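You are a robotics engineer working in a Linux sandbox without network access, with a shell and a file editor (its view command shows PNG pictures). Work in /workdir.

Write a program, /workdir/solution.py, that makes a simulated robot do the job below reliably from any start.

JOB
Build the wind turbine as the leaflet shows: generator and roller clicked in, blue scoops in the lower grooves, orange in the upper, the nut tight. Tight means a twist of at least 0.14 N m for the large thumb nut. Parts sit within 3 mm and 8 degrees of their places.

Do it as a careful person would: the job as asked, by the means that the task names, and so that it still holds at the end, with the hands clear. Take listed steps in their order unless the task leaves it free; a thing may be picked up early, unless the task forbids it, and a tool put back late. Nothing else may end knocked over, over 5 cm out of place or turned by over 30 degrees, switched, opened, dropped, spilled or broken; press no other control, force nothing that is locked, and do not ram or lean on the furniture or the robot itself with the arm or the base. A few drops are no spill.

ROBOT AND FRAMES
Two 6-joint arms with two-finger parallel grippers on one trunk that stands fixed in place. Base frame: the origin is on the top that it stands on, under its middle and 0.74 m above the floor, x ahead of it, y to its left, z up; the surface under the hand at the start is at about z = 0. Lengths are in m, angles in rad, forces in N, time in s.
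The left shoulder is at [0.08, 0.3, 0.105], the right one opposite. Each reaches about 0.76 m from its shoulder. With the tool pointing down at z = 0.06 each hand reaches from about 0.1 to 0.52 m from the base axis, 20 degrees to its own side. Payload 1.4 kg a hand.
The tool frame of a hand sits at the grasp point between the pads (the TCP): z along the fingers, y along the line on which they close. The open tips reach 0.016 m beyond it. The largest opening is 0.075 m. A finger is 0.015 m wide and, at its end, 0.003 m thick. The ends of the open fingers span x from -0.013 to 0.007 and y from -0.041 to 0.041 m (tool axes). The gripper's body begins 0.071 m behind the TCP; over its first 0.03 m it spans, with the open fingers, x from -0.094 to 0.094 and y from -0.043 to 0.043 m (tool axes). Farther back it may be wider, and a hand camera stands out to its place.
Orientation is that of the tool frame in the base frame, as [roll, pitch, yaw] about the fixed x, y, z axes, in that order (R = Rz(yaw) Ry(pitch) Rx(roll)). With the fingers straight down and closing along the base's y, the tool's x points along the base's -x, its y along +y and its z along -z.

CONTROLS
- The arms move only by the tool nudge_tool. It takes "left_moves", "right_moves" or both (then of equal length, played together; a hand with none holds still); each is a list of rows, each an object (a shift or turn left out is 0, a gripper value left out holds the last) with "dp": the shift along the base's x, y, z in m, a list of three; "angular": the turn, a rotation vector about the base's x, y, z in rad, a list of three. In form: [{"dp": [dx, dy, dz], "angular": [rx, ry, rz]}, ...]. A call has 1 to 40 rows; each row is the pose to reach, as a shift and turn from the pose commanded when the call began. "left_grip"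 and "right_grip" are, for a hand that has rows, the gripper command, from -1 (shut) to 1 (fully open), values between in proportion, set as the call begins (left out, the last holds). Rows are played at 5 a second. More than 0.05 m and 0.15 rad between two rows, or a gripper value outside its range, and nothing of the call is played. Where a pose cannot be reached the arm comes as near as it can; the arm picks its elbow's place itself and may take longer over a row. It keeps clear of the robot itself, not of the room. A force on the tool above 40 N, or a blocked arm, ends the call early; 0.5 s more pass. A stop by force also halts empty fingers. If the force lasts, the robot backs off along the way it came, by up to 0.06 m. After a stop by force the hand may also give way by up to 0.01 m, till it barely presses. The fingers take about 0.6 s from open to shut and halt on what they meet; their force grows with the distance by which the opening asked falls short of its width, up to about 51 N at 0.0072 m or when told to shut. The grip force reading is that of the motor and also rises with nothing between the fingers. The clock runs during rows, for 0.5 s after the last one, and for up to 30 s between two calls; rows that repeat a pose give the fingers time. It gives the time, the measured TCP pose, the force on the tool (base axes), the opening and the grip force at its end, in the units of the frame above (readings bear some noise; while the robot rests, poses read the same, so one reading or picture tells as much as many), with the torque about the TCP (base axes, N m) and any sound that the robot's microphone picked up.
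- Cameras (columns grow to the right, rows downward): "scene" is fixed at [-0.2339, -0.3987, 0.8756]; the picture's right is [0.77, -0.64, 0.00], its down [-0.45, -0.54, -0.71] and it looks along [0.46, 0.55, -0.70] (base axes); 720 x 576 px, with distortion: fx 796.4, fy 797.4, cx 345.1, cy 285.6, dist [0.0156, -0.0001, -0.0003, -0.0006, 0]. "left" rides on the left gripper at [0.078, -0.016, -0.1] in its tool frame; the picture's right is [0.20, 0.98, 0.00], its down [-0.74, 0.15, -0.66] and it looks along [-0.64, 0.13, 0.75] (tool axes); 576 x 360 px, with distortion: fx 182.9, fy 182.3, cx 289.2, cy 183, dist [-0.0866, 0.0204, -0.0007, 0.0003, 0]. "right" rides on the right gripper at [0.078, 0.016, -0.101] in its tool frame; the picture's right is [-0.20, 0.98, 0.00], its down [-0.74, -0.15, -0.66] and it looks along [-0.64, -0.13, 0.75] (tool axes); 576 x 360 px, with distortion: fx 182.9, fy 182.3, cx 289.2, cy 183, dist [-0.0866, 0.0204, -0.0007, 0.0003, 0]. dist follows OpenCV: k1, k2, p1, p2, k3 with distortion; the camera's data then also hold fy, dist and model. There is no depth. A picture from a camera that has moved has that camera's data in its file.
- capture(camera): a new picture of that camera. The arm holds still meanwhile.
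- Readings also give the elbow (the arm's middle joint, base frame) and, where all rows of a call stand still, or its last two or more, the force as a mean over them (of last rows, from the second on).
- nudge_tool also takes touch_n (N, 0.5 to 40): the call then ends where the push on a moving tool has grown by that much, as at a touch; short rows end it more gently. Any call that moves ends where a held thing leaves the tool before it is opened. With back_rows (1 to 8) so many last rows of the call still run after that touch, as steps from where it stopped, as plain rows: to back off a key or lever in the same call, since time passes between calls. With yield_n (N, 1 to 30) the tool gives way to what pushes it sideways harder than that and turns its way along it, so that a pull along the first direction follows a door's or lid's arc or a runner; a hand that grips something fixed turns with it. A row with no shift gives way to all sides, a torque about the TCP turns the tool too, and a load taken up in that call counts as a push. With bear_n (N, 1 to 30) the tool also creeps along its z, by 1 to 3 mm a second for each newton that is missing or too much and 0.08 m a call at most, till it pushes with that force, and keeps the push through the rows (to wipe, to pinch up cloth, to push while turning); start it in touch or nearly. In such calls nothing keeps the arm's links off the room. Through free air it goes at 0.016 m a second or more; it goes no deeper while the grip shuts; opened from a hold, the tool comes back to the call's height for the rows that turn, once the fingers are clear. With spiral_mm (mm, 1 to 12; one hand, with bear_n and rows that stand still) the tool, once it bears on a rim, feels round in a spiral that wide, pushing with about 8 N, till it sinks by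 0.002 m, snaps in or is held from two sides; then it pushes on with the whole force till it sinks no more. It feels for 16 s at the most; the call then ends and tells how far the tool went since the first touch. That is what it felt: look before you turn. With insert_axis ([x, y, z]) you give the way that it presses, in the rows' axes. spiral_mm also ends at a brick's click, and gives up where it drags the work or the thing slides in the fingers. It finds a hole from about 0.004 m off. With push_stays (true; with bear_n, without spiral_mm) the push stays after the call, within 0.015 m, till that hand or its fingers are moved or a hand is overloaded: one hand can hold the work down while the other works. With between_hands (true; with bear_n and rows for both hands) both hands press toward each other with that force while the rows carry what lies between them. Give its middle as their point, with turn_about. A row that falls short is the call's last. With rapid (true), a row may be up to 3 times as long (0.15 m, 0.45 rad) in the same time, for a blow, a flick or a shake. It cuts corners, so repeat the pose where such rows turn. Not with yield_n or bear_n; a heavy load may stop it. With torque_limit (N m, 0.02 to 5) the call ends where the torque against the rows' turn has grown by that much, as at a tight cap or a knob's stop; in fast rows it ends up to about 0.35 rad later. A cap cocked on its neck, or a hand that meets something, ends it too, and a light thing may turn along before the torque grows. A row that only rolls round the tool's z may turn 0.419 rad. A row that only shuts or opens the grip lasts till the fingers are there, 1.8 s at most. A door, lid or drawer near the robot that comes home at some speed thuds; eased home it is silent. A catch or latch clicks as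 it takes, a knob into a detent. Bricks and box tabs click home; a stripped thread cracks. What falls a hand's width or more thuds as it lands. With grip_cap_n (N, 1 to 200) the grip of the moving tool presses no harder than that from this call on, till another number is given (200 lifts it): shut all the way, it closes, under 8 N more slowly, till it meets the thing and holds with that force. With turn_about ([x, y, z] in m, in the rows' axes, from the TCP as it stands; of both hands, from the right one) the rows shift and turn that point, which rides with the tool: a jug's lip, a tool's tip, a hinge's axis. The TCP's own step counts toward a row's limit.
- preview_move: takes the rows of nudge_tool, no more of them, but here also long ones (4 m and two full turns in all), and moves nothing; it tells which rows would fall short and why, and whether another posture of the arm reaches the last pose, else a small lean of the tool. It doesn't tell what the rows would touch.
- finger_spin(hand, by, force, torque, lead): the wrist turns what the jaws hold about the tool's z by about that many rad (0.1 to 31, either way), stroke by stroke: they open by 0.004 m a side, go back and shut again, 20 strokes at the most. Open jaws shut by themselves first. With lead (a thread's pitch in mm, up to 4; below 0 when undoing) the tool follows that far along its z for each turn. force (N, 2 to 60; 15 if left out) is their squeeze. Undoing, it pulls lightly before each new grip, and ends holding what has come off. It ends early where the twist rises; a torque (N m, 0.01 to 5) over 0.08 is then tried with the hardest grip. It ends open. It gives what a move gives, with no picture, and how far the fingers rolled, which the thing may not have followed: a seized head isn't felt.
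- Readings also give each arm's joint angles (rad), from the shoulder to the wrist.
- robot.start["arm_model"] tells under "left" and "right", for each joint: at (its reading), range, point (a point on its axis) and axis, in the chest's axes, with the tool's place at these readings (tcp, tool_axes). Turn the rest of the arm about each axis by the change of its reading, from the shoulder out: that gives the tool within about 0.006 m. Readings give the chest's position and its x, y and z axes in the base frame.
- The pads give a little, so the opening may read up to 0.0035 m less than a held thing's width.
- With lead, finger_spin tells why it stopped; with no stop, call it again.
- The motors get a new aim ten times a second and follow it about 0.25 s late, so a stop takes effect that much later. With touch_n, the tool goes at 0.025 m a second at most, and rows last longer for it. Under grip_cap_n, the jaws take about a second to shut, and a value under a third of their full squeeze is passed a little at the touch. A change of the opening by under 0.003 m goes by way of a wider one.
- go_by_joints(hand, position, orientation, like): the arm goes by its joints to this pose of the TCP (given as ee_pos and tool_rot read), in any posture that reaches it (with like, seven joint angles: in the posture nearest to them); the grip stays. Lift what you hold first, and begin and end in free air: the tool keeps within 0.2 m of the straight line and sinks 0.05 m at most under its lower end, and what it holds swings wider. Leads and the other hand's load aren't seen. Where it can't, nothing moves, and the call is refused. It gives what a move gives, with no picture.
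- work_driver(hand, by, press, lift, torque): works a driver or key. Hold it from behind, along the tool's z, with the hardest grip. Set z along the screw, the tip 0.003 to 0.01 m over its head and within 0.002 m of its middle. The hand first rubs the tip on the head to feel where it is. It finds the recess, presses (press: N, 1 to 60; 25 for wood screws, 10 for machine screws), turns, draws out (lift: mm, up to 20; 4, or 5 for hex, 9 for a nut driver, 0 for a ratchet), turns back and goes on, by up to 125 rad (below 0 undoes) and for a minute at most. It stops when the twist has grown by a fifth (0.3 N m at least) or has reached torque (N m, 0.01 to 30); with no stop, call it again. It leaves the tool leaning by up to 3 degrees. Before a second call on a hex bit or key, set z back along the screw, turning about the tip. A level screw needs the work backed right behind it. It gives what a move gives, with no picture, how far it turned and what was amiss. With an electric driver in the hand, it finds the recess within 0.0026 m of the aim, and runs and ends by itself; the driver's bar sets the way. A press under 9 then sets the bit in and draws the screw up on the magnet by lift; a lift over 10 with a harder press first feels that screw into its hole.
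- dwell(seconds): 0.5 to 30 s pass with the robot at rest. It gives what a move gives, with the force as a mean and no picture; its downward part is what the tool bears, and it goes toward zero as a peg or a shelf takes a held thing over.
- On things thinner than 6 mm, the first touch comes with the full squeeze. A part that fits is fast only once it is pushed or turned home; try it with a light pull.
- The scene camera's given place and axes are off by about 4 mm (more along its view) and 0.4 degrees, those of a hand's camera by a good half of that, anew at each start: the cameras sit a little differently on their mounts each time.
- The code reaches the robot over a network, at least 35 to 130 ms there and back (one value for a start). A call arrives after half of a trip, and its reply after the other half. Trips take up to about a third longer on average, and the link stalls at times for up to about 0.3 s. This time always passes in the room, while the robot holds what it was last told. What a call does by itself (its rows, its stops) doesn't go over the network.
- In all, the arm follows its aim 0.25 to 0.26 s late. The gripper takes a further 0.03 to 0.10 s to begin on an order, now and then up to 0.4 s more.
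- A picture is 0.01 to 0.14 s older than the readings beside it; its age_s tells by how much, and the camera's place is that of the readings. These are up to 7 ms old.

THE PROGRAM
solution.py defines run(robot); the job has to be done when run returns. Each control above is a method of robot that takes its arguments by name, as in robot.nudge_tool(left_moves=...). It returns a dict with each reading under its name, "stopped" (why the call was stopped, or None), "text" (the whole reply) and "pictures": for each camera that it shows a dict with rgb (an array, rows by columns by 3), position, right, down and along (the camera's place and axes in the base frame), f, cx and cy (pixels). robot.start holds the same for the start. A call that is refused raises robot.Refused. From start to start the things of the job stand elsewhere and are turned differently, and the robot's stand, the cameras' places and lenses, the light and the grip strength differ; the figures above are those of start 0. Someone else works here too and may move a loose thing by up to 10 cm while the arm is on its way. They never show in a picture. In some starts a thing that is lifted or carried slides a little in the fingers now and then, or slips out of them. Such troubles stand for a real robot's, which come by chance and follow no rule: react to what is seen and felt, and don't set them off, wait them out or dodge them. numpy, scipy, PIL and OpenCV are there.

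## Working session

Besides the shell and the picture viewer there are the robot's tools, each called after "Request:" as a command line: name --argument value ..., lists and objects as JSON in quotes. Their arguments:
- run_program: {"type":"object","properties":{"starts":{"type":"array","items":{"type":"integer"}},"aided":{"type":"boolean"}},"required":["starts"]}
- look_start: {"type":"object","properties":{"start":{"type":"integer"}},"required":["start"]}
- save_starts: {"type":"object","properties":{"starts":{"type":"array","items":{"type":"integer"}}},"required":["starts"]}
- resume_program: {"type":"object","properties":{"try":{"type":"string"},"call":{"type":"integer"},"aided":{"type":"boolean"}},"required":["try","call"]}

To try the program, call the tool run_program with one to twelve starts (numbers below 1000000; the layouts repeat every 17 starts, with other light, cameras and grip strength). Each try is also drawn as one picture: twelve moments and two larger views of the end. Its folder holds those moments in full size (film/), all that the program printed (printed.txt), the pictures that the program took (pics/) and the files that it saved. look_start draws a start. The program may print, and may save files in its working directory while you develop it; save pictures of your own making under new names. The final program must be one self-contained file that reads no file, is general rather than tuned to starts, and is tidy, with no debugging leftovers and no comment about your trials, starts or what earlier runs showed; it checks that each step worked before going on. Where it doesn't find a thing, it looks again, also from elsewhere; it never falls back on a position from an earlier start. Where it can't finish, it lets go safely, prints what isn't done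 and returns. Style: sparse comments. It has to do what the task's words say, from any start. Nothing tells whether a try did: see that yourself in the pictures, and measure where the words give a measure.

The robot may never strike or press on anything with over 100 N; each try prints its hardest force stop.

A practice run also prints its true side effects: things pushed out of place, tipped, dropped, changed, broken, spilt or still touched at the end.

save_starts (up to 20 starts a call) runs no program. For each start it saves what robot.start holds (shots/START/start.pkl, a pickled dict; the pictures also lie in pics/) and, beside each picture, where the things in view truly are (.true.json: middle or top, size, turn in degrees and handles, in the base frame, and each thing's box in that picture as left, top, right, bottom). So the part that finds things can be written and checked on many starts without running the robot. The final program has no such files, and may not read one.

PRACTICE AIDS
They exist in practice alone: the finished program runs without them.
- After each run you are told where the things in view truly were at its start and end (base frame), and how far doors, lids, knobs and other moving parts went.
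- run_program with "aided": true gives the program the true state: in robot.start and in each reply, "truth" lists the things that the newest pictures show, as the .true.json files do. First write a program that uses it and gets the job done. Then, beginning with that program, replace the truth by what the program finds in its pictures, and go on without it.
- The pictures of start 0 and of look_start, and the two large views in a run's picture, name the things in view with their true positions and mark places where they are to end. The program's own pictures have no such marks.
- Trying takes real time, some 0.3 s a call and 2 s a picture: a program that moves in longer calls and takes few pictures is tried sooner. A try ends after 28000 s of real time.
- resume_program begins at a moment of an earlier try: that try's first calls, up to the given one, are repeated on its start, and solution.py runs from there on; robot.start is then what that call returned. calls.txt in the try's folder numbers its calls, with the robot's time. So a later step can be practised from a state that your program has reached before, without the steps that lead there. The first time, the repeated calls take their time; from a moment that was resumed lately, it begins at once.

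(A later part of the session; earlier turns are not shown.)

```bash
cd /workdir && cat dev/f_arm.py dev/g_cell.py
```

```text
from e_find import *


# ------------------------------------------------------------- moving arms

class Setback(Exception):
    """A step did not work out."""


class Slipped(Setback):
    """A part has left the fingers."""


WIDEST = 0.075


class Arm:
    def __init__(self, cell, hand):
        self.cell, self.hand, self.held, self.calibrated, self.surveys = cell, hand, None, False, 0
        self.parked, self.held_gap, self.goal, self.shunned = False, 0.0, None, []
        self.slack = np.array([2, 3.7, 4.5, 10, 11.5, 11.5]) * 1e-3
        self.aim = self.reading = self.pose_in(cell.robot.start)
        self.tool = Tool(hand, inverse(hand, self.reading))
        self.camera = Node(camera_mount(hand), self.tool)
        self.fingers = [Node(Pose(), self.tool, kind) for kind in ('finger+', 'finger-')]
        self.palm, self.links, self.fittings = Node(Pose(), self.tool, 'palm'), Node(Pose()), Node(Pose(), self.tool)
        cell.belief.assume(self.tool, np.diag(Tool.VARIANCE)).assume(self.camera, doubt(1.8, 2, 0.25, 0.25))
        self.read(cell.robot.start)

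    def pose_in(self, reply):
        turn = Rotation.from_euler('xyz', reply[self.hand + '_tool_rot'])
        return Pose(reply[self.hand + '_ee_pos'], turn.as_matrix())

    def read(self, reply):
        self.reading, self.gap = self.pose_in(reply), reply[self.hand + '_finger_gap']
        self.joints = list(reply[self.hand + '_joint angles'])
        self.force, self.torque = (np.array(reply[self.hand + key]) for key in ('_contact_force', '_wrist_torque'))
        self.cell.belief.fade(self.tool, self.tool.follow(inverse(self.hand, self.reading)), Tool.VARIANCE)
        for finger, side in zip(self.fingers, (1, -1)):
            finger.state = Pose((0, side * self.gap / 2, 0))
        self.links.state, self.links.shape = self.tool.seat, Shape(Balls(*link_balls(self.hand, self.tool.angles)))
        centres, radii = hand_balls(self.hand, round(self.gap / MM))
        behind = centres[:, 2] < -0.06
        self.fittings.shape = Shape(Balls(centres[behind], radii[behind] + 5 * MM))

    def rows(self, aims):
        steps = [aim.minus(self.aim) for aim in aims]
        return {self.hand + '_moves': [{'dp': step[:3].tolist(), 'angular': step[3:].tolist()} for step in steps]}

    def play(self, aims, gap=None, **options):
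        """Sends the aims as rows; gives the last reply."""
        aims = [row for start, aim in zip([self.aim, *aims], aims) for row in self.ramp(aim, 0.24, start)]
        self.parked = False
        if gap is not None:
            options[self.hand + '_grip'] = float(np.clip(2 * gap / WIDEST - 1, -1, 1))
        for first in range(0, len(aims), 40):
            batch = aims[first:first + 40]
            reply = self.cell.take(self.cell.robot.nudge_tool(**self.rows(batch), **options))
            if reply['stopped'] or 'out of reach' in reply['text']:
                self.aim = self.reading
                break
            self.aim = batch[-1]
        self.check_hold()
        return reply

    def inch(self, shift=(0, 0, 0)):
        """A tiny step to an absolute aim, which the arm keeps more closely than a row."""
        robot, aim = self.cell.robot, self.aim.shifted(shift)
        try:
            reply = robot.go_by_joints(hand=self.hand, position=aim.p.tolist(), like=self.joints,
                                       orientation=Rotation.from_matrix(aim.R).as_euler('xyz').tolist())
        except robot.Refused:
            reply = robot.nudge_tool(**self.rows([aim]))
        self.cell.take(reply)
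        self.aim = self.reading if reply['stopped'] else aim
        self.check_hold()

    def check_hold(self):
        if self.held and self.gap < max(self.held_gap - 5 * MM, 1.2 * MM):
            kind, self.held = self.held.kind, None
            raise Slipped(f'the {kind} slipped out of the fingers')

    def ramp(self, aim, speed, start=None):
        """Aims along a straight line."""
        start = start or self.aim
        step = aim.minus(start)
        rows = int(max(norm(step[:3]) / (0.2 * speed), norm(step[3:]) / 0.14)) + 1
        return [start.plus(step * (i + 1) / rows) for i in range(rows)]

    def grip(self, gap, force=200):
        self.play([self.aim] * (3 if gap else 5), gap, grip_cap_n=force)

    def aim_for(self, pose):
        angles = self.tool.angles_for(pose)
        if self.tool.room(angles) < -0.02:
            raise Setback('a pose is out of reach')
        return self.tool.reading_at(angles)

    def lag(self):
        return inverse(self.hand, self.aim) - self.tool.q

    def slide(self, pose, speed=0.06):
        """A straight move. Each joint's aim leads by the slack that friction takes up."""
        goal, lag = inverse(self.hand, self.aim_for(pose)), np.clip(self.lag(), -1.6 * self.slack, 1.6 * self.slack)
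        way = np.tanh((goal - self.tool.q) / 0.002)
        lead = lag + (self.slack * way - lag * np.abs(way)) * np.where(lag * np.sign(way) > self.slack / 2, 0.4, 1)
        start, aim = (forward(self.hand, angles + lead)[0] for angles in (self.tool.q, goal))
        return self.play(self.ramp(aim, speed, start) + [aim])

    def sink(self, point, goal, steer_above=0.0, press=5.0):
        """Steers a point of the tool down to a goal by millimetres. At a touch it eases off and ends."""
        forces, leads = [], []
        for count in range(25):
            miss = goal - self.tool.world(point)
            if miss[2] > -0.5 * MM:
                break
            self.inch(np.r_[np.clip(0.65 * miss[:2], -2 * MM, 2 * MM) * (-miss[2] > steer_above), -MM])
            forces.append(self.force[2])
            leads.append(self.aim.p - self.reading.p)
            strain = leads[-1] - np.median(leads[:4], axis=0)
            if count > 3 and (forces[-1] > max(forces[:4]) + press or norm(strain) > (1.5 + 0.4 * press) * MM):
                self.inch(-0.8 * strain)
                break
        debug('   sink', *forces)

    def rise(self):
        """Straight up over everything, leaning outward as the wrist demands."""
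        pose, across = self.tool.world, self.tool.axes[1]
        lean = 0.5 + self.tool.angles[1:4].sum()
        self.slide(pose.plus(np.r_[max(0.265 - pose.p[2], 0) * UP, -max(lean, 0) * across]), 0.12)

    def lift(self, height, speed=0.03):
        """Straight up by this much; where the wrist is at its end, the hand leans outward a little."""
        poses = [self.tool.world.plus(np.r_[height * UP, -lean * self.tool.axes[1]]) for lean in np.arange(8) * 0.02]
        self.slide(max(poses, key=lambda pose: min(self.tool.room(self.tool.angles_for(pose)), -0.01)), speed)

    def clearance(self, postures, obstacles, gap=None, load=None):
        """Least distance of the arm and its load from the obstacles in each posture."""
        hand, radii = hand_balls(self.hand, round((self.gap if gap is None else gap) / MM))
        if load is not None:
            hand, radii = np.vstack([hand, load]), np.r_[radii, np.zeros(len(load))]
        centres, own = [], []
        for angles in postures:
            links, link_radii = link_balls(self.hand, angles)
            balls = forward(self.hand, angles)[0](hand)
            own.append(np.min(Balls(links[:7], link_radii[:7] - 0.01).distance(balls) - radii))
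            centres.append(np.vstack([links[3:], balls]))
        radii = np.tile(np.r_[link_radii[3:], radii], len(postures))
        centres = self.tool.seat(np.vstack(centres))
        distance = centres[:, 2] + np.where(radii < 5 * MM, 0.012, 0)
        for thing in obstacles:
            near = np.flatnonzero(norm(centres - thing.world(thing.shape.middle)) < thing.shape.size + radii + 0.05)
            for solid in thing.shape.solids if len(near) else ():
                distance[near] = np.minimum(distance[near], solid.distance(thing.world.local(centres[near])))
        return np.minimum((distance - radii).reshape(len(postures), -1).min(1), own)

    def can_take(self, pose, margin, gap=None):
        angles = self.tool.angles_for(pose)
        return self.tool.room(angles) > 0.02 and self.clearance([angles], self.cell.obstacles(self), gap)[0] > margin

    def would_go(self, pose):
        """Whether the robot, which keeps well clear of itself, would go straight to this pose."""
        return 'fall short' not in self.cell.robot.preview_move(**self.rows([self.aim_for(pose)]))['text']

    def dislike(self, pose):
        """An added cost for poses like those at which something has gone wrong."""
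        widths = (0.05, 0.05, 0.2, 0.45, 0.45, 0.45)
        return sum(5 * np.exp(-norm(pose.minus(other) / widths) ** 2) for other in self.shunned)

    def load(self):
        return self.held.state(skin(self.held.kind)) if self.held else None

    def posture(self, bearing, reach, height, tilt, swivel=0.0):
        spot = arm_root(self.hand) * (1, 1, 0) + polar(bearing, reach, height)
        return inverse(self.hand, Pose(spot, hand_rotation(bearing, tilt) @ rot_z(-swivel)))

    def route(self, goal):
        """Postures that lead to the goal clear of everything known."""
        start, obstacles, load = self.tool.angles, self.cell.obstacles(self), self.load()
        ends = [self.tool.pose_at(angles) for angles in (start, goal)]
        at_ends = self.clearance([start, goal], obstacles, load=load)
        sides = []
        for angles, pose in zip((start, goal), ends):
            shifts = [*np.outer((0.03, 0.07, 0.12), UP), *polar(pose.yaw + np.arange(8) * np.pi / 4, 0.07, 0.03)]
            lifted = [self.tool.angles_for(pose.shifted(shift)) for shift in shifts]
            lifted += [self.posture(angles[0], *stop, angles[5] * share) for stop in STOPS for share in (0, 1)]
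            sides.append([q for q in lifted if self.tool.room(q) > 0.02])
        stops = [start, goal] + sides[0] + sides[1]
        lengths = cdist(stops * JOINT_WEIGHTS, stops * JOINT_WEIGHTS) + 0.03
        for margin, flare in ((0.025, 0.3), (0.012, 0.15)) if self.calibrated else ((0.05, 0.2), (0.03, 0.1)):
            costs, clear = lengths.copy(), set()
            while True:
                before = dijkstra(costs, indices=1, return_predecessors=True)[1]
                if before[0] < 0:
                    break
                path = [0]
                while path[-1] != 1:
                    path.append(before[path[-1]])
                for i, j in set(zip(path, path[1:])) - clear:
                    between = np.linspace(stops[i], stops[j], int(lengths[i, j] / 0.008))
                    spots = np.array([self.tool.pose_at(angles).p for angles in between])
                    eased = [min(room, 0.7 * room) - MM + flare * np.maximum(norm(spots - end.p) - 0.025, 0)
                             for room, end in zip(at_ends, ends)]
                    if np.any(self.clearance(between, obstacles, load=load) < np.minimum(margin, np.minimum(*eased))):
                        costs[i, j] = costs[j, i] = np.inf
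                        break
                    clear.add((i, j))
                else:
                    return [stops[i] for i in path]
        raise Setback('there is no free way for the arm')

    def leg(self, start, end):
        """Aims from one posture to another, the closer together the nearer the arm is to something."""
        shares = np.linspace(0, 1, int(norm((end - start) * JOINT_WEIGHTS) / 0.006) + 2)
        postures = start + shares[:, None] * (end - start)
        poses = [forward(self.hand, angles)[0] for angles in postures]
        steps = np.array([later.minus(earlier) for earlier, later in zip(poses, poses[1:])])
        way = np.r_[0, np.cumsum(np.maximum(norm(steps[:, :3]), 0.3 * norm(steps[:, 3:])))]
        stride = np.clip(0.7 * self.clearance(postures, self.cell.obstacles(self), load=self.load()), 6 * MM, 0.04)
        stride[[0, -1]] = np.minimum(stride[[0, -1]], 0.02)
        stride = (stride + 0.35 * np.abs(way[:, None] - way)).min(1)
        rows = np.r_[0, np.cumsum(np.diff(way) / stride[1:])]
        shares = np.interp(np.linspace(0, rows[-1], int(rows[-1]) + 2)[1:], rows, shares)
        return [self.tool.reading_at(start + share * (end - start)) for share in shares]

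    def go_to(self, posture):
        """Goes to a posture by a free way."""
        if self.tool.room(posture) < 0:
            raise Setback('a pose is out of reach')
        path = self.route(posture)
        aims = self.ramp(self.tool.reading_at(path[0]), 0.1)
        for start, end in zip(path, path[1:]):
            aims += self.leg(start, end)
        reply = self.play(aims + aims[-1:] * 2)
        if reply['stopped'] or norm(self.tool.world.p - self.tool.pose_at(posture).p) > 0.025:
            raise Setback(f'the {self.hand} arm stopped short')
        self.slack += 0.1 * (np.abs(self.lag()) - self.slack) * (np.abs(path[-1] - path[-2]) > 0.05)

    def travel(self, pose):
        self.goal = pose
        try:
            self.go_to(self.tool.angles_for(pose))
        except Setback as trouble:
            if not isinstance(trouble, Slipped):
                self.shun()
            raise

    def shun(self):
        self.shunned.append(self.goal)


JOINT_WEIGHTS = np.array([0.35, 0.35, 0.3, 0.22, 0.2, 0.2])
STOPS = ((0.2, 0.14, 0.1), (0.24, 0.27, 0.5), (0.36, 0.28, 0.55), (0.33, 0.15, 0.25))


@functools.lru_cache(maxsize=None)
def skin(kind):
    """Points on a part's sides and bottom."""
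    body = SHAPES[kind].solids[0]
    rings = [(solid, solid.radius, z) for solid in SHAPES[kind].solids[:2]
             for z in np.linspace(solid.z0, solid.z1, int((solid.z1 - solid.z0) / 0.01) + 2)]
    rings += [(body, radius, body.z0) for radius in np.arange(0.02, body.radius - 5 * MM, 0.01)]
    return np.vstack([polar(solid.arc(0.01), radius, z) for solid, radius, z in rings])
from f_arm import *


# ------------------------------------------------------------ the workplace

KIT = {'disc': 1, 'blue': 3, 'orange': 3, 'plate': 2, 'wheel': 1, 'generator': 1, 'nut': 1, 'roller': 1, 'bearing': 1}


class Cell:
    """What is known of the arms, the cameras and the things on the table."""

    def __init__(self, robot):
        self.robot, self.belief = robot, Belief()
        self.scene_camera = Node(camera_pose(robot.start['pictures']['scene']))
        self.belief.assume(self.scene_camera, doubt(3.5, 4.5, 0.3, 0.3))
        self.arms = [Arm(self, hand) for hand in SIDE]
        self.fixtures, self.bounds = [Node(Pose(), None, 'trunk')], [Node(Pose(), None, 'trunk margin')]
        self.base, self.loose, self.lost, self.fitted, self.clicks = None, [], [], [], 0

    def take(self, reply):
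        for arm in self.arms:
            arm.read(reply)
        return self.listen(reply)

    def listen(self, reply):
        for line in reply['text'].splitlines():
            if line.startswith('heard'):
                self.clicks += line.count('snap') - line.count('pop')
        return reply

    def things(self):
        return [self.base] * bool(self.base) + self.fitted + self.loose + [arm.held for arm in self.arms if arm.held]

    def obstacles(self, arm=None):
        """All that stands on the table and, if an arm is given, the other arm."""
        others = [node for a in self.arms if arm not in (None, a) for node in (a.links, a.fittings, *a.fingers)]
        standing = [self.base] * bool(self.base) + self.fitted + self.loose + self.lost
        return self.fixtures + self.bounds + standing + others

    def scene(self, view):
        """All that may show in a view."""
        bodies = [node for arm in self.arms for node in (arm.links, arm.palm, *arm.fingers)]
        return self.fixtures + self.things() + bodies + [a.fittings for a in self.arms if a.camera is not view.node]

    def view(self, arm=None):
        name, camera = (arm.hand, arm.camera) if arm else ('scene', self.scene_camera)
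        return View(self.listen(self.robot.capture(camera=name))['pictures'][name], camera)

    def sightings(self, views, things):
        return [(view, things, self.scene(view)) for view in views]

    def update(self, views, reaches=(5, 3, 2)):
        """Brings the belief in line with the views; gives the outlines, and the things that are not where expected."""
        things, before = self.things(), self.belief.snapshot()
        outlines = self.belief.fit(self.sightings(views, things), reaches)
        odd = [thing for thing in things if not agrees(outlines, thing, 0.45)]
        if odd:
            self.belief.restore(before)
            outlines = self.belief.fit(self.sightings(views, [thing for thing in things if thing not in odd]), reaches)
        for part in self.loose:
            self.belief.loosen(part, doubt(0.2, 0, 0, 2))
        return outlines, odd

    def look(self, *views, reaches=(5, 3, 2)):
        """Updates the belief, gives up loose parts that have gone, and seeks the missing ones."""
        outlines, odd = self.update(views, reaches)
        for part in [part for part in self.loose if not agrees(outlines, part, 0.85)]:
            if part in odd and not self.refit(part, views):
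                self.lose(part)
            elif part.kind in SCOOPS and any(misread(view, part, self.scene(view)) for view in views):
                debug('misread', part.kind)
                self.lose(part)
        for view in views:
            self.seek(view)
        return odd

    def refit(self, part, views):
        """Follows a loose part that has been nudged a little, if it shows there."""
        before = part.state
        outlines = Belief().assume(part, doubt(4, yaw=15)).fit(self.sightings(views, [part]), (6, 3, 2))
        self.belief.assume(part, doubt(2, yaw=8))
        if not agrees(outlines, part, 0.65):
            part.state = before
        return part.state is not before

    def lose(self, part):
        """Gives up a part's place, but keeps clear of it till the part has been found again."""
        self.loose.remove(part)
        self.lost.append(part)

    def missing(self, kind):
        return KIT[kind] - sum(thing.kind == kind for thing in self.things())

    def seek(self, view):
        x, y, _ = self.base.world.p
        low, high = (-0.03, y - 0.46), (x + 0.36, y + 0.48)
        if view.node is not self.scene_camera:
            below = view.node.parent.world.p[:2]
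            low, high = np.maximum(low, below - 0.3), np.minimum(high, below + 0.3)
        for kind in KIT:
            while self.missing(kind) and np.all(np.subtract(high, low) > 0.05):
                score, part = find(view, kind, self.scene(view), low, high)
                if not part or score < self.least_score(part):
                    break
                self.add_loose(part, view)

    def least_score(self, part):
        """A match has to be the better the deeper it lies among the parts of the other kit."""
        return np.interp(self.base.world.local(part.world.p)[0], (0.33, 0.45), (0.5, 0.8))

    def add_loose(self, part, view):
        self.belief.forget_all_but(self.things(), KIT)
        self.loose.append(part)
        self.lost = [old for old in self.lost if self.missing(old.kind) and norm(old.world.p - part.world.p) > 0.025]
        SHAPES['other kit'].solids[0].clearings.append(self.base.world.local(part.world.p)[:2])
        self.belief.assume(part, doubt(10, yaw=20)).fit([(view, [part], self.scene(view))], (2,))

    def find_base(self, view):
        score, base = find(view, 'base', self.scene(view), (0.1, -0.6), (0.65, 0.75))
        if score > 0.35:
            self.base = base
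            self.fixtures.append(Node(Pose(), base, 'leaflets'))
            self.bounds += [Node(Pose(), base, kind) for kind in ('wall', 'other kit')]
            self.belief.assume(base, doubt(10, yaw=5)).fit([(view, [base], self.scene(view))], (4, 2))
            self.seek(view)

    def calibrate(self, arm, view):
        """The first match of a hand's view, which may be off by several degrees."""
        self.belief.fit([(view, arm.fingers, [arm.palm, *arm.fingers])], (6, 3, 2))
        before, results = self.belief.snapshot(), []
        for wrist in [(0, 0, 0), *itertools.product((-0.04, 0.04), repeat=3)]:
            guess = np.zeros(len(self.belief.cov))
            guess[self.belief.slots[arm.tool]][3:6] = wrist
            outlines = self.belief.fit([(view, self.things(), self.scene(view))], (20, 10, 5, 3), guess)
            found, count = matched(outlines)
            agreeing = sum(o.count >= 15 and o.found > 0.7 * o.count for o in outlines)
            results.append((found / max(count, 1) * (agreeing >= 2), self.belief.snapshot()))
            self.belief.restore(before)
            if results[-1][0] > 0.75:
                break
        share, best = max(results, key=lambda result: result[0])
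        if share > 0.6:
            self.belief.restore(best)
            arm.calibrated = True

    def lookouts(self, arm):
        """Postures from which the hand's camera sees the table, those that face the base first."""
        facing = heading(self.base.world.p - arm_root(arm.hand))
        for reach, height, tilt in ((0.2, 0.15, 0.1), (0.34, 0.15, 0.15), (0.27, 0.25, 0.45)):
            for turn in (0, -0.6, 0.6, -1.1, 1.1):
                posture = arm.posture(facing + turn * SIDE[arm.hand], reach, height, tilt, 0.4 * turn)
                margin = 0.02 if arm.calibrated else 0.04
                if arm.tool.room(posture) > 0.02 and arm.clearance([posture], self.obstacles(arm))[0] > margin:
                    yield posture

    def survey(self, arm, done):
        for posture in self.lookouts(arm):
            if done():
                return
            try:
                arm.go_to(posture)
            except Setback:
                continue
            self.look(self.view())
            view = self.view(arm)
            if not arm.calibrated:
                self.calibrate(arm, view)
            if arm.calibrated:
                self.look(view, reaches=(10, 5, 3, 2))
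                arm.surveys += 1

    def park(self, arm):
        if not arm.parked:
            postures = [arm.posture(bearing * SIDE[arm.hand], 0.25, 0.2, 0.3) for bearing in (1.2, 0.9, 0.6, 0.3, 0)]
            arm.go_to(postures[np.minimum(arm.clearance(postures, self.obstacles(arm)), 0.05).argmax()])
            arm.parked = True

    def make_way_for(self, arm):
        self.park(self.arms[arm is self.arms[0]])

    def search(self, kind):
        """Looks round with one hand after the other till all parts of this kind are known."""
        if self.missing(kind):
            self.look(*[self.view(arm) for arm in self.arms if arm.calibrated and not arm.parked], self.view())
        for arm in self.arms:
            if self.missing(kind):
                self.make_way_for(arm)
                self.survey(arm, lambda: not self.missing(kind))
        if not any(part.kind == kind for part in self.loose):
            raise Setback(f'no {kind} is in sight')

    def complete(self):
        return not any(self.missing(kind) for kind in KIT)

    def explore(self):
        for arm in self.arms:
            arm.rise()
            arm.inch()
        self.find_base(self.view())
        for arm, turn in itertools.product(self.arms, (-0.5, 0.4)):
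            if not self.base:
                arm.go_to(arm.posture(turn * SIDE[arm.hand], 0.26, 0.3, 0.6))
                self.find_base(self.view())
        if not self.base:
            raise Setback('the base is not in sight')
        self.arms.sort(key=lambda arm: norm(self.base.world.p - arm_root(arm.hand)))
        builder, helper = self.arms
        self.park(helper)
        self.look(self.view())
        self.survey(builder, lambda: builder.surveys >= 3 and self.complete())
```

```bash
cd /workdir && cat dev/h_plan.py dev/x_dev.py dev/x_util.py stub.py
```

```text
from g_cell import *


# --------------------------------------------------------- choosing grasps

# Width between the pads and height of the finger tips on the part (mm); squeeze (N); leans of the hand (degrees),
# the best first; and leans that are good enough to move the part on the table.
Hold = collections.namedtuple('Hold', 'width tip squeeze tilts spare_tilts')
HOLDS = {
    'generator': Hold(28, 12, 40, (0, 10, 20), (35, 50)),
    'roller': Hold(14, 2, 40, (10, 0, 20), (35, 50)),
    'bearing': Hold(22, 1, 25, (45, 40, 35), (25, 10, 0)),
    'wheel': Hold(56, 1.5, 25, (45, 40, 35), (25, 10, 0)),
    'plate': Hold(18, 43, 40, (37, 42, 20), (0, 55)),
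    'blue': Hold(2, 42, 30, (30, 7, 40, 20, 0), (50, 60)),
    'orange': Hold(2, 42, 30, (30, 40, 20, 10, 0), (50, 60)),
    'disc': Hold(18, 4, 40, (22, 30, 38), (10, 0)),
    'nut': Hold(30, 2.5, 25, (25, 32, 40), (10, 0)),
}
PINCH = np.array([0, 0, 0.012])
Plan = collections.namedtuple('Plan', 'cost arm part grasp spot')


def grasp_pose(point, yaw, tilt):
    """The tool's pose that has the lowest point of the finger tips at this point of a part."""
    R = hand_rotation(yaw, tilt)
    forward_by = min(7, 1 + tilt / DEG / 7)
    return Pose(point - R @ (forward_by, 0, 16) * MM + (7 - forward_by) * MM * np.sin(tilt) * UP, R)


def grasps(kind):
    """Ways to hold a part as (cost, the tool's pose in the part's frame)."""
    hold = HOLDS[kind]
    for rank, tilt in enumerate(np.array(hold.tilts + hold.spare_tilts) * DEG):
        spare = 7 * (rank >= len(hold.tilts))
        if kind in SCOOPS:
            for arc, side in itertools.product(np.linspace(-45, 45, 7) * DEG, (-1, 1)):
                yaw = arc + side * np.pi / 2
                pinch = polar(arc, 15.4, hold.tip) + polar(yaw, 5.5 * tilt - 3.6)
                yield 0.3 * rank + arc ** 2 + spare, grasp_pose(pinch * MM, yaw, tilt)
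        else:
            for yaw in np.arange(0, 120, 15) * DEG if kind == 'plate' else (0,):
                yield 0.5 * rank + spare, grasp_pose(hold.tip * MM * UP, yaw, tilt)


def seated(kind, grasp):
    """The grasp once the pads have shut: they tip a scoop's curved wall a little outward."""
    pinch = grasp(PINCH)
    tip = np.cross(unit(pinch * (1, 1, 0)), UP) * (2 * DEG if kind in SCOOPS else 0)
    return Pose(pinch, rot_exp(tip)) @ Pose(-pinch) @ grasp


def turns(kind):
    """Turns about its axis that leave a part as it was."""
    yaws = (0,) if kind in SCOOPS else THIRDS if kind == 'plate' else np.arange(0, 360, 12) * DEG
    return [upright((0, 0, 0), yaw) for yaw in yaws]


def open_gap(kind):
    return min((HOLDS[kind].width + 16) * MM, WIDEST)


def release_gap(kind):
    return (HOLDS[kind].width + 8) * MM


def hover_height(kind):
    return SHAPES[kind].height + (12 - HOLDS[kind].tip) * MM


def effort(arm, poses, rises, obstacles, gap, slack=1.0):
    """How awkward each tool pose is, taken at each of these heights above it; infinite where it can't be taken."""
    postures = [[arm.tool.angles_for(pose.raised(dz)) for dz in rises] for pose in poses]
    room = np.array([min(map(arm.tool.room, column)) for column in postures])
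    costs, within = np.full(len(poses), np.inf), np.flatnonzero(room > 0.04 * slack)
    if len(within):
        free = arm.clearance([q for i in within for q in postures[i]], obstacles, gap).reshape(len(within), -1).min(1)
        wrist = np.array([postures[i][0][4:] for i in within])
        costs[within] = 0.1 / room[within] + 8 * MM / np.clip(free, MM, 0.03) + 0.15 * norm(wrist) ** 2
        costs[within] += np.where(free > 2.5 * MM * slack, [arm.dislike(poses[i]) for i in within], np.inf)
    return costs


def easiest(arm, places, holds, rises, obstacles, gap):
    """For each grasp, the least effort among these poses of the part, and the number of that pose."""
    poses = [place @ grasp for grasp in holds for place in places]
    costs = effort(arm, poses, rises, obstacles, gap).reshape(len(holds), -1)
    return costs.min(1), costs.argmin(1)


def free_spots(cell, kind, without, count=10):
    """Places on the table that have room for a part and lie well within the reach of the building arm."""
    root = arm_root(cell.arms[0].hand) * (1, 1, 0)
    spots = root + polar(np.arange(-80, 81, 5)[:, None] * DEG, np.arange(0.22, 0.47, 0.03), 0.01).reshape(-1, 3)
    room = np.min([solid.distance(thing.world.local(spots)) for thing in cell.fixtures + cell.bounds + cell.things()
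                   if thing is not without for solid in thing.shape.solids], axis=0) - SHAPES[kind].radius
    merit = np.where(room > 0.015, np.minimum(room, 0.06) - 0.1 * norm(spots - cell.base.world.p), -np.inf)
    chosen = []
    while len(chosen) < count and np.isfinite(merit.max()):
        chosen.append(spots[merit.argmax()] * (1, 1, 0))
        merit[norm(spots - chosen[-1]) < 0.08] = -np.inf
    return chosen


def standing(kind, spots):
    """Different poses of a part on these spots."""
    span = 360 if kind in SCOOPS else 120 if kind == 'plate' else 1
    return [upright(spot, yaw) for spot in spots for yaw in np.arange(0, span, 30) * DEG]


def table_efforts(arm, part, poses, holds):
    """The least effort for each pose of a part on the table and each grasp, and the turn that goes with it."""
    kind, obstacles = part.kind, [thing for thing in arm.cell.obstacles() if thing is not part]
    rises = np.linspace(0, hover_height(kind), 3)
    results = [easiest(arm, [pose @ turn for turn in turns(kind)], holds, rises, obstacles, open_gap(kind))
               for pose in poses]
    return np.array([costs for costs, _ in results]), np.array([turn for _, turn in results])


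def plan_fetch(cell, kind, holds, own_costs, fitting_costs):
    """The easiest way to get a part into the building hand: at once, or by way of a spot on the table."""
    builder, plans, later_costs = cell.arms[0], [], own_costs + fitting_costs
    parts = [part for part in cell.loose if part.kind == kind]
    for part in parts:
        (costs,), (turn,) = table_efforts(builder, part, [part.world], holds)
        best = np.argmin(costs + later_costs)
        plans.append(Plan((costs + later_costs)[best], builder, part, turns(kind)[turn[best]] @ holds[best], None))
    finals = np.argsort(later_costs)[:2]
    for arm, detour in zip(cell.arms, (3, 6)):
        for part in parts:
            if min(plan.cost for plan in plans) < later_costs.min() + detour + 1.5:
                break
            (costs,), (turn,) = table_efforts(arm, part, [part.world], holds)
            firsts = [i for i in np.argsort(costs + 0.3 * np.minimum(own_costs, 2))[:3] if np.isfinite(costs[i])]
            poses = standing(kind, free_spots(cell, kind, part))
            if firsts and poses:
                onward = table_efforts(builder, part, poses, [holds[i] for i in finals])[0] + later_costs[finals]
                totals = table_efforts(arm, part, poses, [holds[i] for i in firsts])[0] + costs[firsts]
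                totals += (onward.min(1) + 2 * norm([pose.p - part.world.p for pose in poses]))[:, None]
                spot, first = np.unravel_index(totals.argmin(), totals.shape)
                best = firsts[first]
                plans.append(Plan(totals.min() + detour, arm, part, turns(kind)[turn[best]] @ holds[best], poses[spot]))
    return min(plans, key=lambda plan: plan.cost)
import os
os.environ['OPENBLAS_NUM_THREADS']='1'
from x_util import *
import g_cell
from g_cell import *
LOG=[1]
class Tap:
    def __init__(s,robot,n=0): s.r=robot;s.start=robot.start;s.Refused=robot.Refused;s.n=n;s.t=robot.start.get('time',0);s.truth=robot.start.get('truth') or [];s.last=robot.start;LOG[0] and pickle.dump((n,robot.start),open('start.pkl','wb'))
    def __getattr__(s,name):
        if name.startswith('_') or name=='r': raise AttributeError(name)
        def call(**k):
            s.n+=1;r=getattr(s.r,name)(**k);s.t=r.get('time',s.t)
            if name=='capture': s.truth=(s.truth if s.prev=='capture' else [])+(r.get('truth') or [])
            else: s.last=r;s.truth=r.get('truth') or s.truth
            s.prev=name
            if LOG[0]:
                with open('log.pkl','ab') as f: pickle.dump((s.n,name,k,dict(r,pictures={c:{a:b for a,b in p.items() if a!='rgb'} for c,p in (r.get('pictures') or {}).items()})),f)
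            extra=[l for l in r['text'].split('\n') if l and not l.startswith(('stops so far','time','left_','right_','chest','left joints','right joints'))] if name!='capture' else [l for l in r['text'].split('\n') if l.startswith('heard')]
            if extra: print(f'  [{s.n} t{s.t}]',' | '.join(extra)[:300])
            return r
        return call
    prev=''
def err(cell,t):
    c=[x for x in cell.robot.truth if KIND.get(x['name'])==t.kind]
    if not c: return None
    mid=t.world((.009*(t.kind in SCOOPS),0,t.shape.height/2))
    x=min(c,key=lambda x:norm(mid-x['centre']))
    if norm(mid-x['centre'])>.03 and len(c)<KIT[t.kind]: return None
    e=list(((mid-x['centre'])*1000).round(1))
    if t.kind in('plate',)+SCOOPS: e.append(round(wrap(t.world.yaw-true_pose(x).yaw,2*np.pi/(3 if t.kind=='plate' else 1))/DEG,1))
    return '('+' '.join(f'{v:g}' for v in e)+(f' tilt {x["tilt"]}/{t.world.lean/DEG:.1f}' if x['tilt'] or t.world.lean>.01 else '')+')'
_update=Cell.update
VERBOSE=[0]
def update(self,views,reaches=(5,3,2)):
    t0=time.time();o,odd=_update(self,views,reaches);r=self.robot
    for v in views: cv2.imwrite(f'v{r.n:04d}_{"s" if v.node is self.scene_camera else "h"}.jpg',overlay(v,o,2)[...,::-1] if v.node is self.scene_camera else overlay(v,o,2)[::-1,::-1,::-1])
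    if odd or VERBOSE[0]: print(f'  [{r.n} t{r.t}] look',matched(o),f'{time.time()-t0:.1f}s','ODD' if odd else '',*[f'{t.kind}{err(self,t)}' for t in odd])
    return o,odd
Cell.update=update
_add=Cell.add_loose
def add_loose(self,part,view):
    _add(self,part,view);print(f'  [{self.robot.n}] found',part.kind,(part.world.p[:2]*1000).round(),err(self,part))
Cell.add_loose=add_loose
def save(job,tag):
    cell=getattr(job,'cell',job);r=cell.robot;cell.robot=None
    pickle.dump((job,r.n),open(f'state_{tag}.pkl','wb'));cell.robot=r;print(f'SAVED {tag} at call {r.n} t{r.t}')
def load(robot,path):
    job,n=pickle.load(open('/workdir/runs/'+path+'.pkl','rb'));cell=getattr(job,'cell',job);cell.robot=Tap(robot,n);cell.__dict__.setdefault('lost',[])
    SHAPES['other kit']=cell.bounds[-1].shape
    for t in cell.things()+cell.fixtures+cell.bounds: t.shape=SHAPES[t.kind]
    return job
def report(cell): print('errors',*[f'{t.kind}{err(cell,t)}' for t in cell.things()[1:]])
from i_job import *
def truth_of(cell,t):
    c=[x for x in cell.robot.truth if KIND.get(x['name'])==t.kind]
    mid=t.world((.009*(t.kind in SCOOPS),0,t.shape.height/2))
    return min(c,key=lambda x:norm(mid-x['centre'])) if c else None
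def f1(v): return ' '.join(f'{x:.1f}'.replace('.0','') for x in v)
def gauge(cell):
    if not hasattr(cell,'true_shaft'):
        e=[t.world((.009*(t.kind in SCOOPS),0,t.shape.height/2))-x['centre'] for t in cell.loose for x in [truth_of(cell,t)] if x]
        e=[v for v in e if norm(v)<.02]
        if len(e)<3: return np.zeros(3)
        cell.true_shaft=np.r_[np.round((cell.base.world.p-np.median(e,0)-(.045,.025,0))[:2]/.05)*.05+(.045,.025),0]
    return cell.base.world.p-cell.true_shaft
def tell(cell,t,tag=''):
    x=truth_of(cell,t);b=gauge(cell);mid=t.world((.009*(t.kind in SCOOPS),0,t.shape.height/2))
    print(f'[{cell.robot.n}]',tag,t.kind,'est',f1((t.world.p-cell.base.world.p)*1000),'lean',f1(t.world.R[:2,2]/DEG),*(('| err',f1((mid-b-x['centre'])*1e3),'| z',f1(np.array(x['foot_top_z'])*1000),'yaw',x['yaw'],'tilt',x['tilt']) if x else ()))
def note(self,tag):
    cell=self.cell;a=cell.arms[0];part=a.held or cell.fitted[-1]
    x=truth_of(cell,part);b=gauge(cell);mid=part.world((.009*(part.kind in SCOOPS),0,part.shape.height/2))
    print(f'[{cell.robot.n}]',part.kind,tag,'off',f1((part.world.p-self.seat.world.p)*1e3),*(('| err',f1((mid-b-x['centre'])*1e3),'| foot',round(x['foot_top_z'][0]*1e3),'tilt',x['tilt'],f'({part.world.lean/DEG:.1f})') if x else ()),'| F',f1(a.force))
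import i_job,h_plan,f_arm,e_find
for m in (i_job,h_plan,g_cell,f_arm,e_find): m.debug=print;m.note=note
def devrun(robot,*a,**k):
    import contextlib,re
    try:
        with open('v.txt','w') as f,contextlib.redirect_stdout(f): _devrun(robot,*a,**k)
    finally:
        L=open('v.txt').read().split('\n')
        print(*[l[:90] for l in L if re.match('Trying|STOP|CHECK|real|slid|misread|The |askew -?([5-9]|[0-9][0-9])',l) or 'thud' in l or 'pop' in l or 'out of reach' in l or 'force' in l][-14:],sep='\n')
        print('tries',''.join(l.split()[1][0] for l in L if ' entered ' in l))
def _devrun(robot,state=None,upto=14):
    t0=time.time()
    if state: cell=load(robot,state)
    else:
        cell=Cell(Tap(robot));persist(cell,cell.explore,2);gauge(cell);save(cell,'s0')
    try:
        for k,step in list(enumerate(LEAFLET))[len(cell.fitted):upto]:
            persist(cell,Step(cell,*step).run);tell(cell,cell.fitted[-1],'done');save(cell,f's{k+1}')
    except (Setback,robot.Refused) as e: print('STOPPED',e);save(cell,'end')
    withdraw(cell);print('real',round(time.time()-t0),'clicks',cell.clicks)
AIDED=[1]
def load_hold(robot,path):
    cell,n,arm,part,grasp=pickle.load(open('/workdir/runs/'+path+'.pkl','rb'));cell.robot=Tap(robot,n);SHAPES['other kit']=cell.bounds[-1].shape
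    for t in cell.things()+cell.fixtures+cell.bounds+[x for a in cell.arms for x in a.fingers+[a.palm]]: t.shape=SHAPES[t.kind]
    take_over(arm,part,grasp);return cell

class Replay:
    class Refused(Exception): pass
    def __init__(s,run,after=0):
        import glob
        s.dir='/workdir/runs/'+run;LOG[0]=0;s.log=[];f=open(s.dir+'/log.pkl','rb');s.start=pickle.load(open(s.dir+'/start.pkl','rb'))[1]
        pics=(sorted((p for p in glob.glob(s.dir+'/pics/*.png') if '/000_' not in p),key=lambda p:int(p.split('/')[-1].split('_')[0])))
        while f.peek(1):
            n,name,k,r=pickle.load(f)
            s.log.append((n,name,k,r))
        for n,_,_,r in s.log[::-1]:
            for c,p in r['pictures'].items():
                if pics: p['file']=pics.pop();assert c in p['file'],(n,c,p['file'])
        s.by={e[0]:e for e in s.log};s.n=max(after,s.log[0][0]-1)
    def get(s,n):
        r=s.by[n][3]
        return dict(r,pictures={c:dict(p,rgb=cv2.imread(p['file'])[...,::-1]) for c,p in r['pictures'].items()})
    def __getattr__(s,name):
        if name.startswith('_'): raise AttributeError(name)
        def call(**k):
            s.n+=1
            if s.n not in s.by or s.by[s.n][1]!=name: raise EOFError(f'replay ends at {s.n} {name}')
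            return s.get(s.n)
        return call
import sys,pickle,time
sys.path.insert(0,'/workdir/dev')
from c_vision import *
from x_sheet import sheet
np.set_printoptions(precision=2,suppress=True,linewidth=200)
KIND={'ball bearing':'bearing','drive wheel':'wheel','rotor plate':'plate','blue scoop':'blue','orange scoop':'orange','rotor disc':'disc','generator':'generator','drive roller':'roller','large thumb nut':'nut'}
def true_pose(t):
    k=KIND[t['name']];yaw=t['yaw']*DEG;p=np.array([*t['centre'][:2],t['foot_top_z'][0]])
    if k in('blue','orange'):
        yaw+=np.pi/2;p=p-polar(yaw,.009)
    return upright(p,yaw)
def true_nodes(truth):
    out=[]
    for t in truth:
        if t['name'] in KIND:
            k=KIND[t['name']];out.append(Node(true_pose(t),None,k))
    return out
def read_pose(r,h): return Pose(r[h+'_ee_pos'],Rotation.from_euler('xyz',r[h+'_tool_rot']).as_matrix())
def rgb_of(view): return np.clip(cv2.transform(view.image,np.linalg.inv(OPPONENT)),0,255).astype(np.uint8)
def overlay(view,outlines,z=2,crop=None):
    im=rgb_of(view);x0=y0=0
    if crop is not None:
        x0,y0,x1,y1=[int(v) for v in crop];x0=max(x0,0);y0=max(y0,0);im=im[y0:y1,x0:x1]
    im=cv2.resize(im,None,fx=z,fy=z,interpolation=cv2.INTER_CUBIC)
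    for o in outlines:
        if o.view is not view or not o.count: continue
        miss,w,_=o.misfit(1);pts=o.thing.world(o.points)
        for p,m,ww in zip((view.project(pts)-(x0,y0)+.5)*z-.5,miss,w):
            if abs(p).max()<1e4: cv2.circle(im,(int(p[0]*16),int(p[1]*16)),12,(0,255,0) if abs(m)<1 and ww>0 else (255,0,255),-1,cv2.LINE_AA,4)
    return im

def masked(view,scene,im=None):
    im=rgb_of(view) if im is None else im
    h,w=im.shape[:2];px=np.stack(np.meshgrid(np.arange(w),np.arange(h)),-1).reshape(-1,2).astype(float)
    m=(cast(scene,view.node.world.p,view.rays(px))[1].reshape(h,w)==PAINT['unknown']).astype(np.uint8)
    im[cv2.morphologyEx(m,cv2.MORPH_GRADIENT,np.ones((2,2)))>0]=(255,255,0);return im
import json
SH={0:(.345,.125),1:(.345,.175),2:(.345,.275),3:(.295,.025),4:(.295,.075),5:(.345,.075),6:(.345,.175),7:(.345,.125),8:(.345,.225),9:(.345,.075),10:(.295,.125),11:(.345,.175),12:(.345,.175),13:(.345,.175),14:(.295,.125),15:(.345,.275),16:(.345,.475)}
SAVED=list(range(34))+[50,67,84]
def load_start(i):
    d=pickle.load(open(f'/workdir/shots/{i}/start.pkl','rb'));tr={}
    for j in [k for k in SAVED if k%17==i%17]:
        for c in ('scene','left','right'):
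            for t in json.load(open(f'/workdir/shots/{j}/pics/000_{c}.true.json'))['things']:
                if t['name'] in KIND and not any(n==t['name'] and norm(np.array(p)-t['centre'])<.005 for n,p in tr): tr[(t['name'],tuple(t['centre']))]=t
    return d,true_nodes(tr.values()),Node(upright([*SH[i%17],0],-np.pi/2),None,'base')
def gripper_nodes(tool,gap): return [Node(Pose((0,s*gap/2,0)),tool,k) for s,k in ((1,'finger+'),(-1,'finger-'),(0,'palm'))]
import sys
sys.path.insert(0, '/workdir/dev')
from x_dev import devrun
def run(robot):
    devrun(robot)
```

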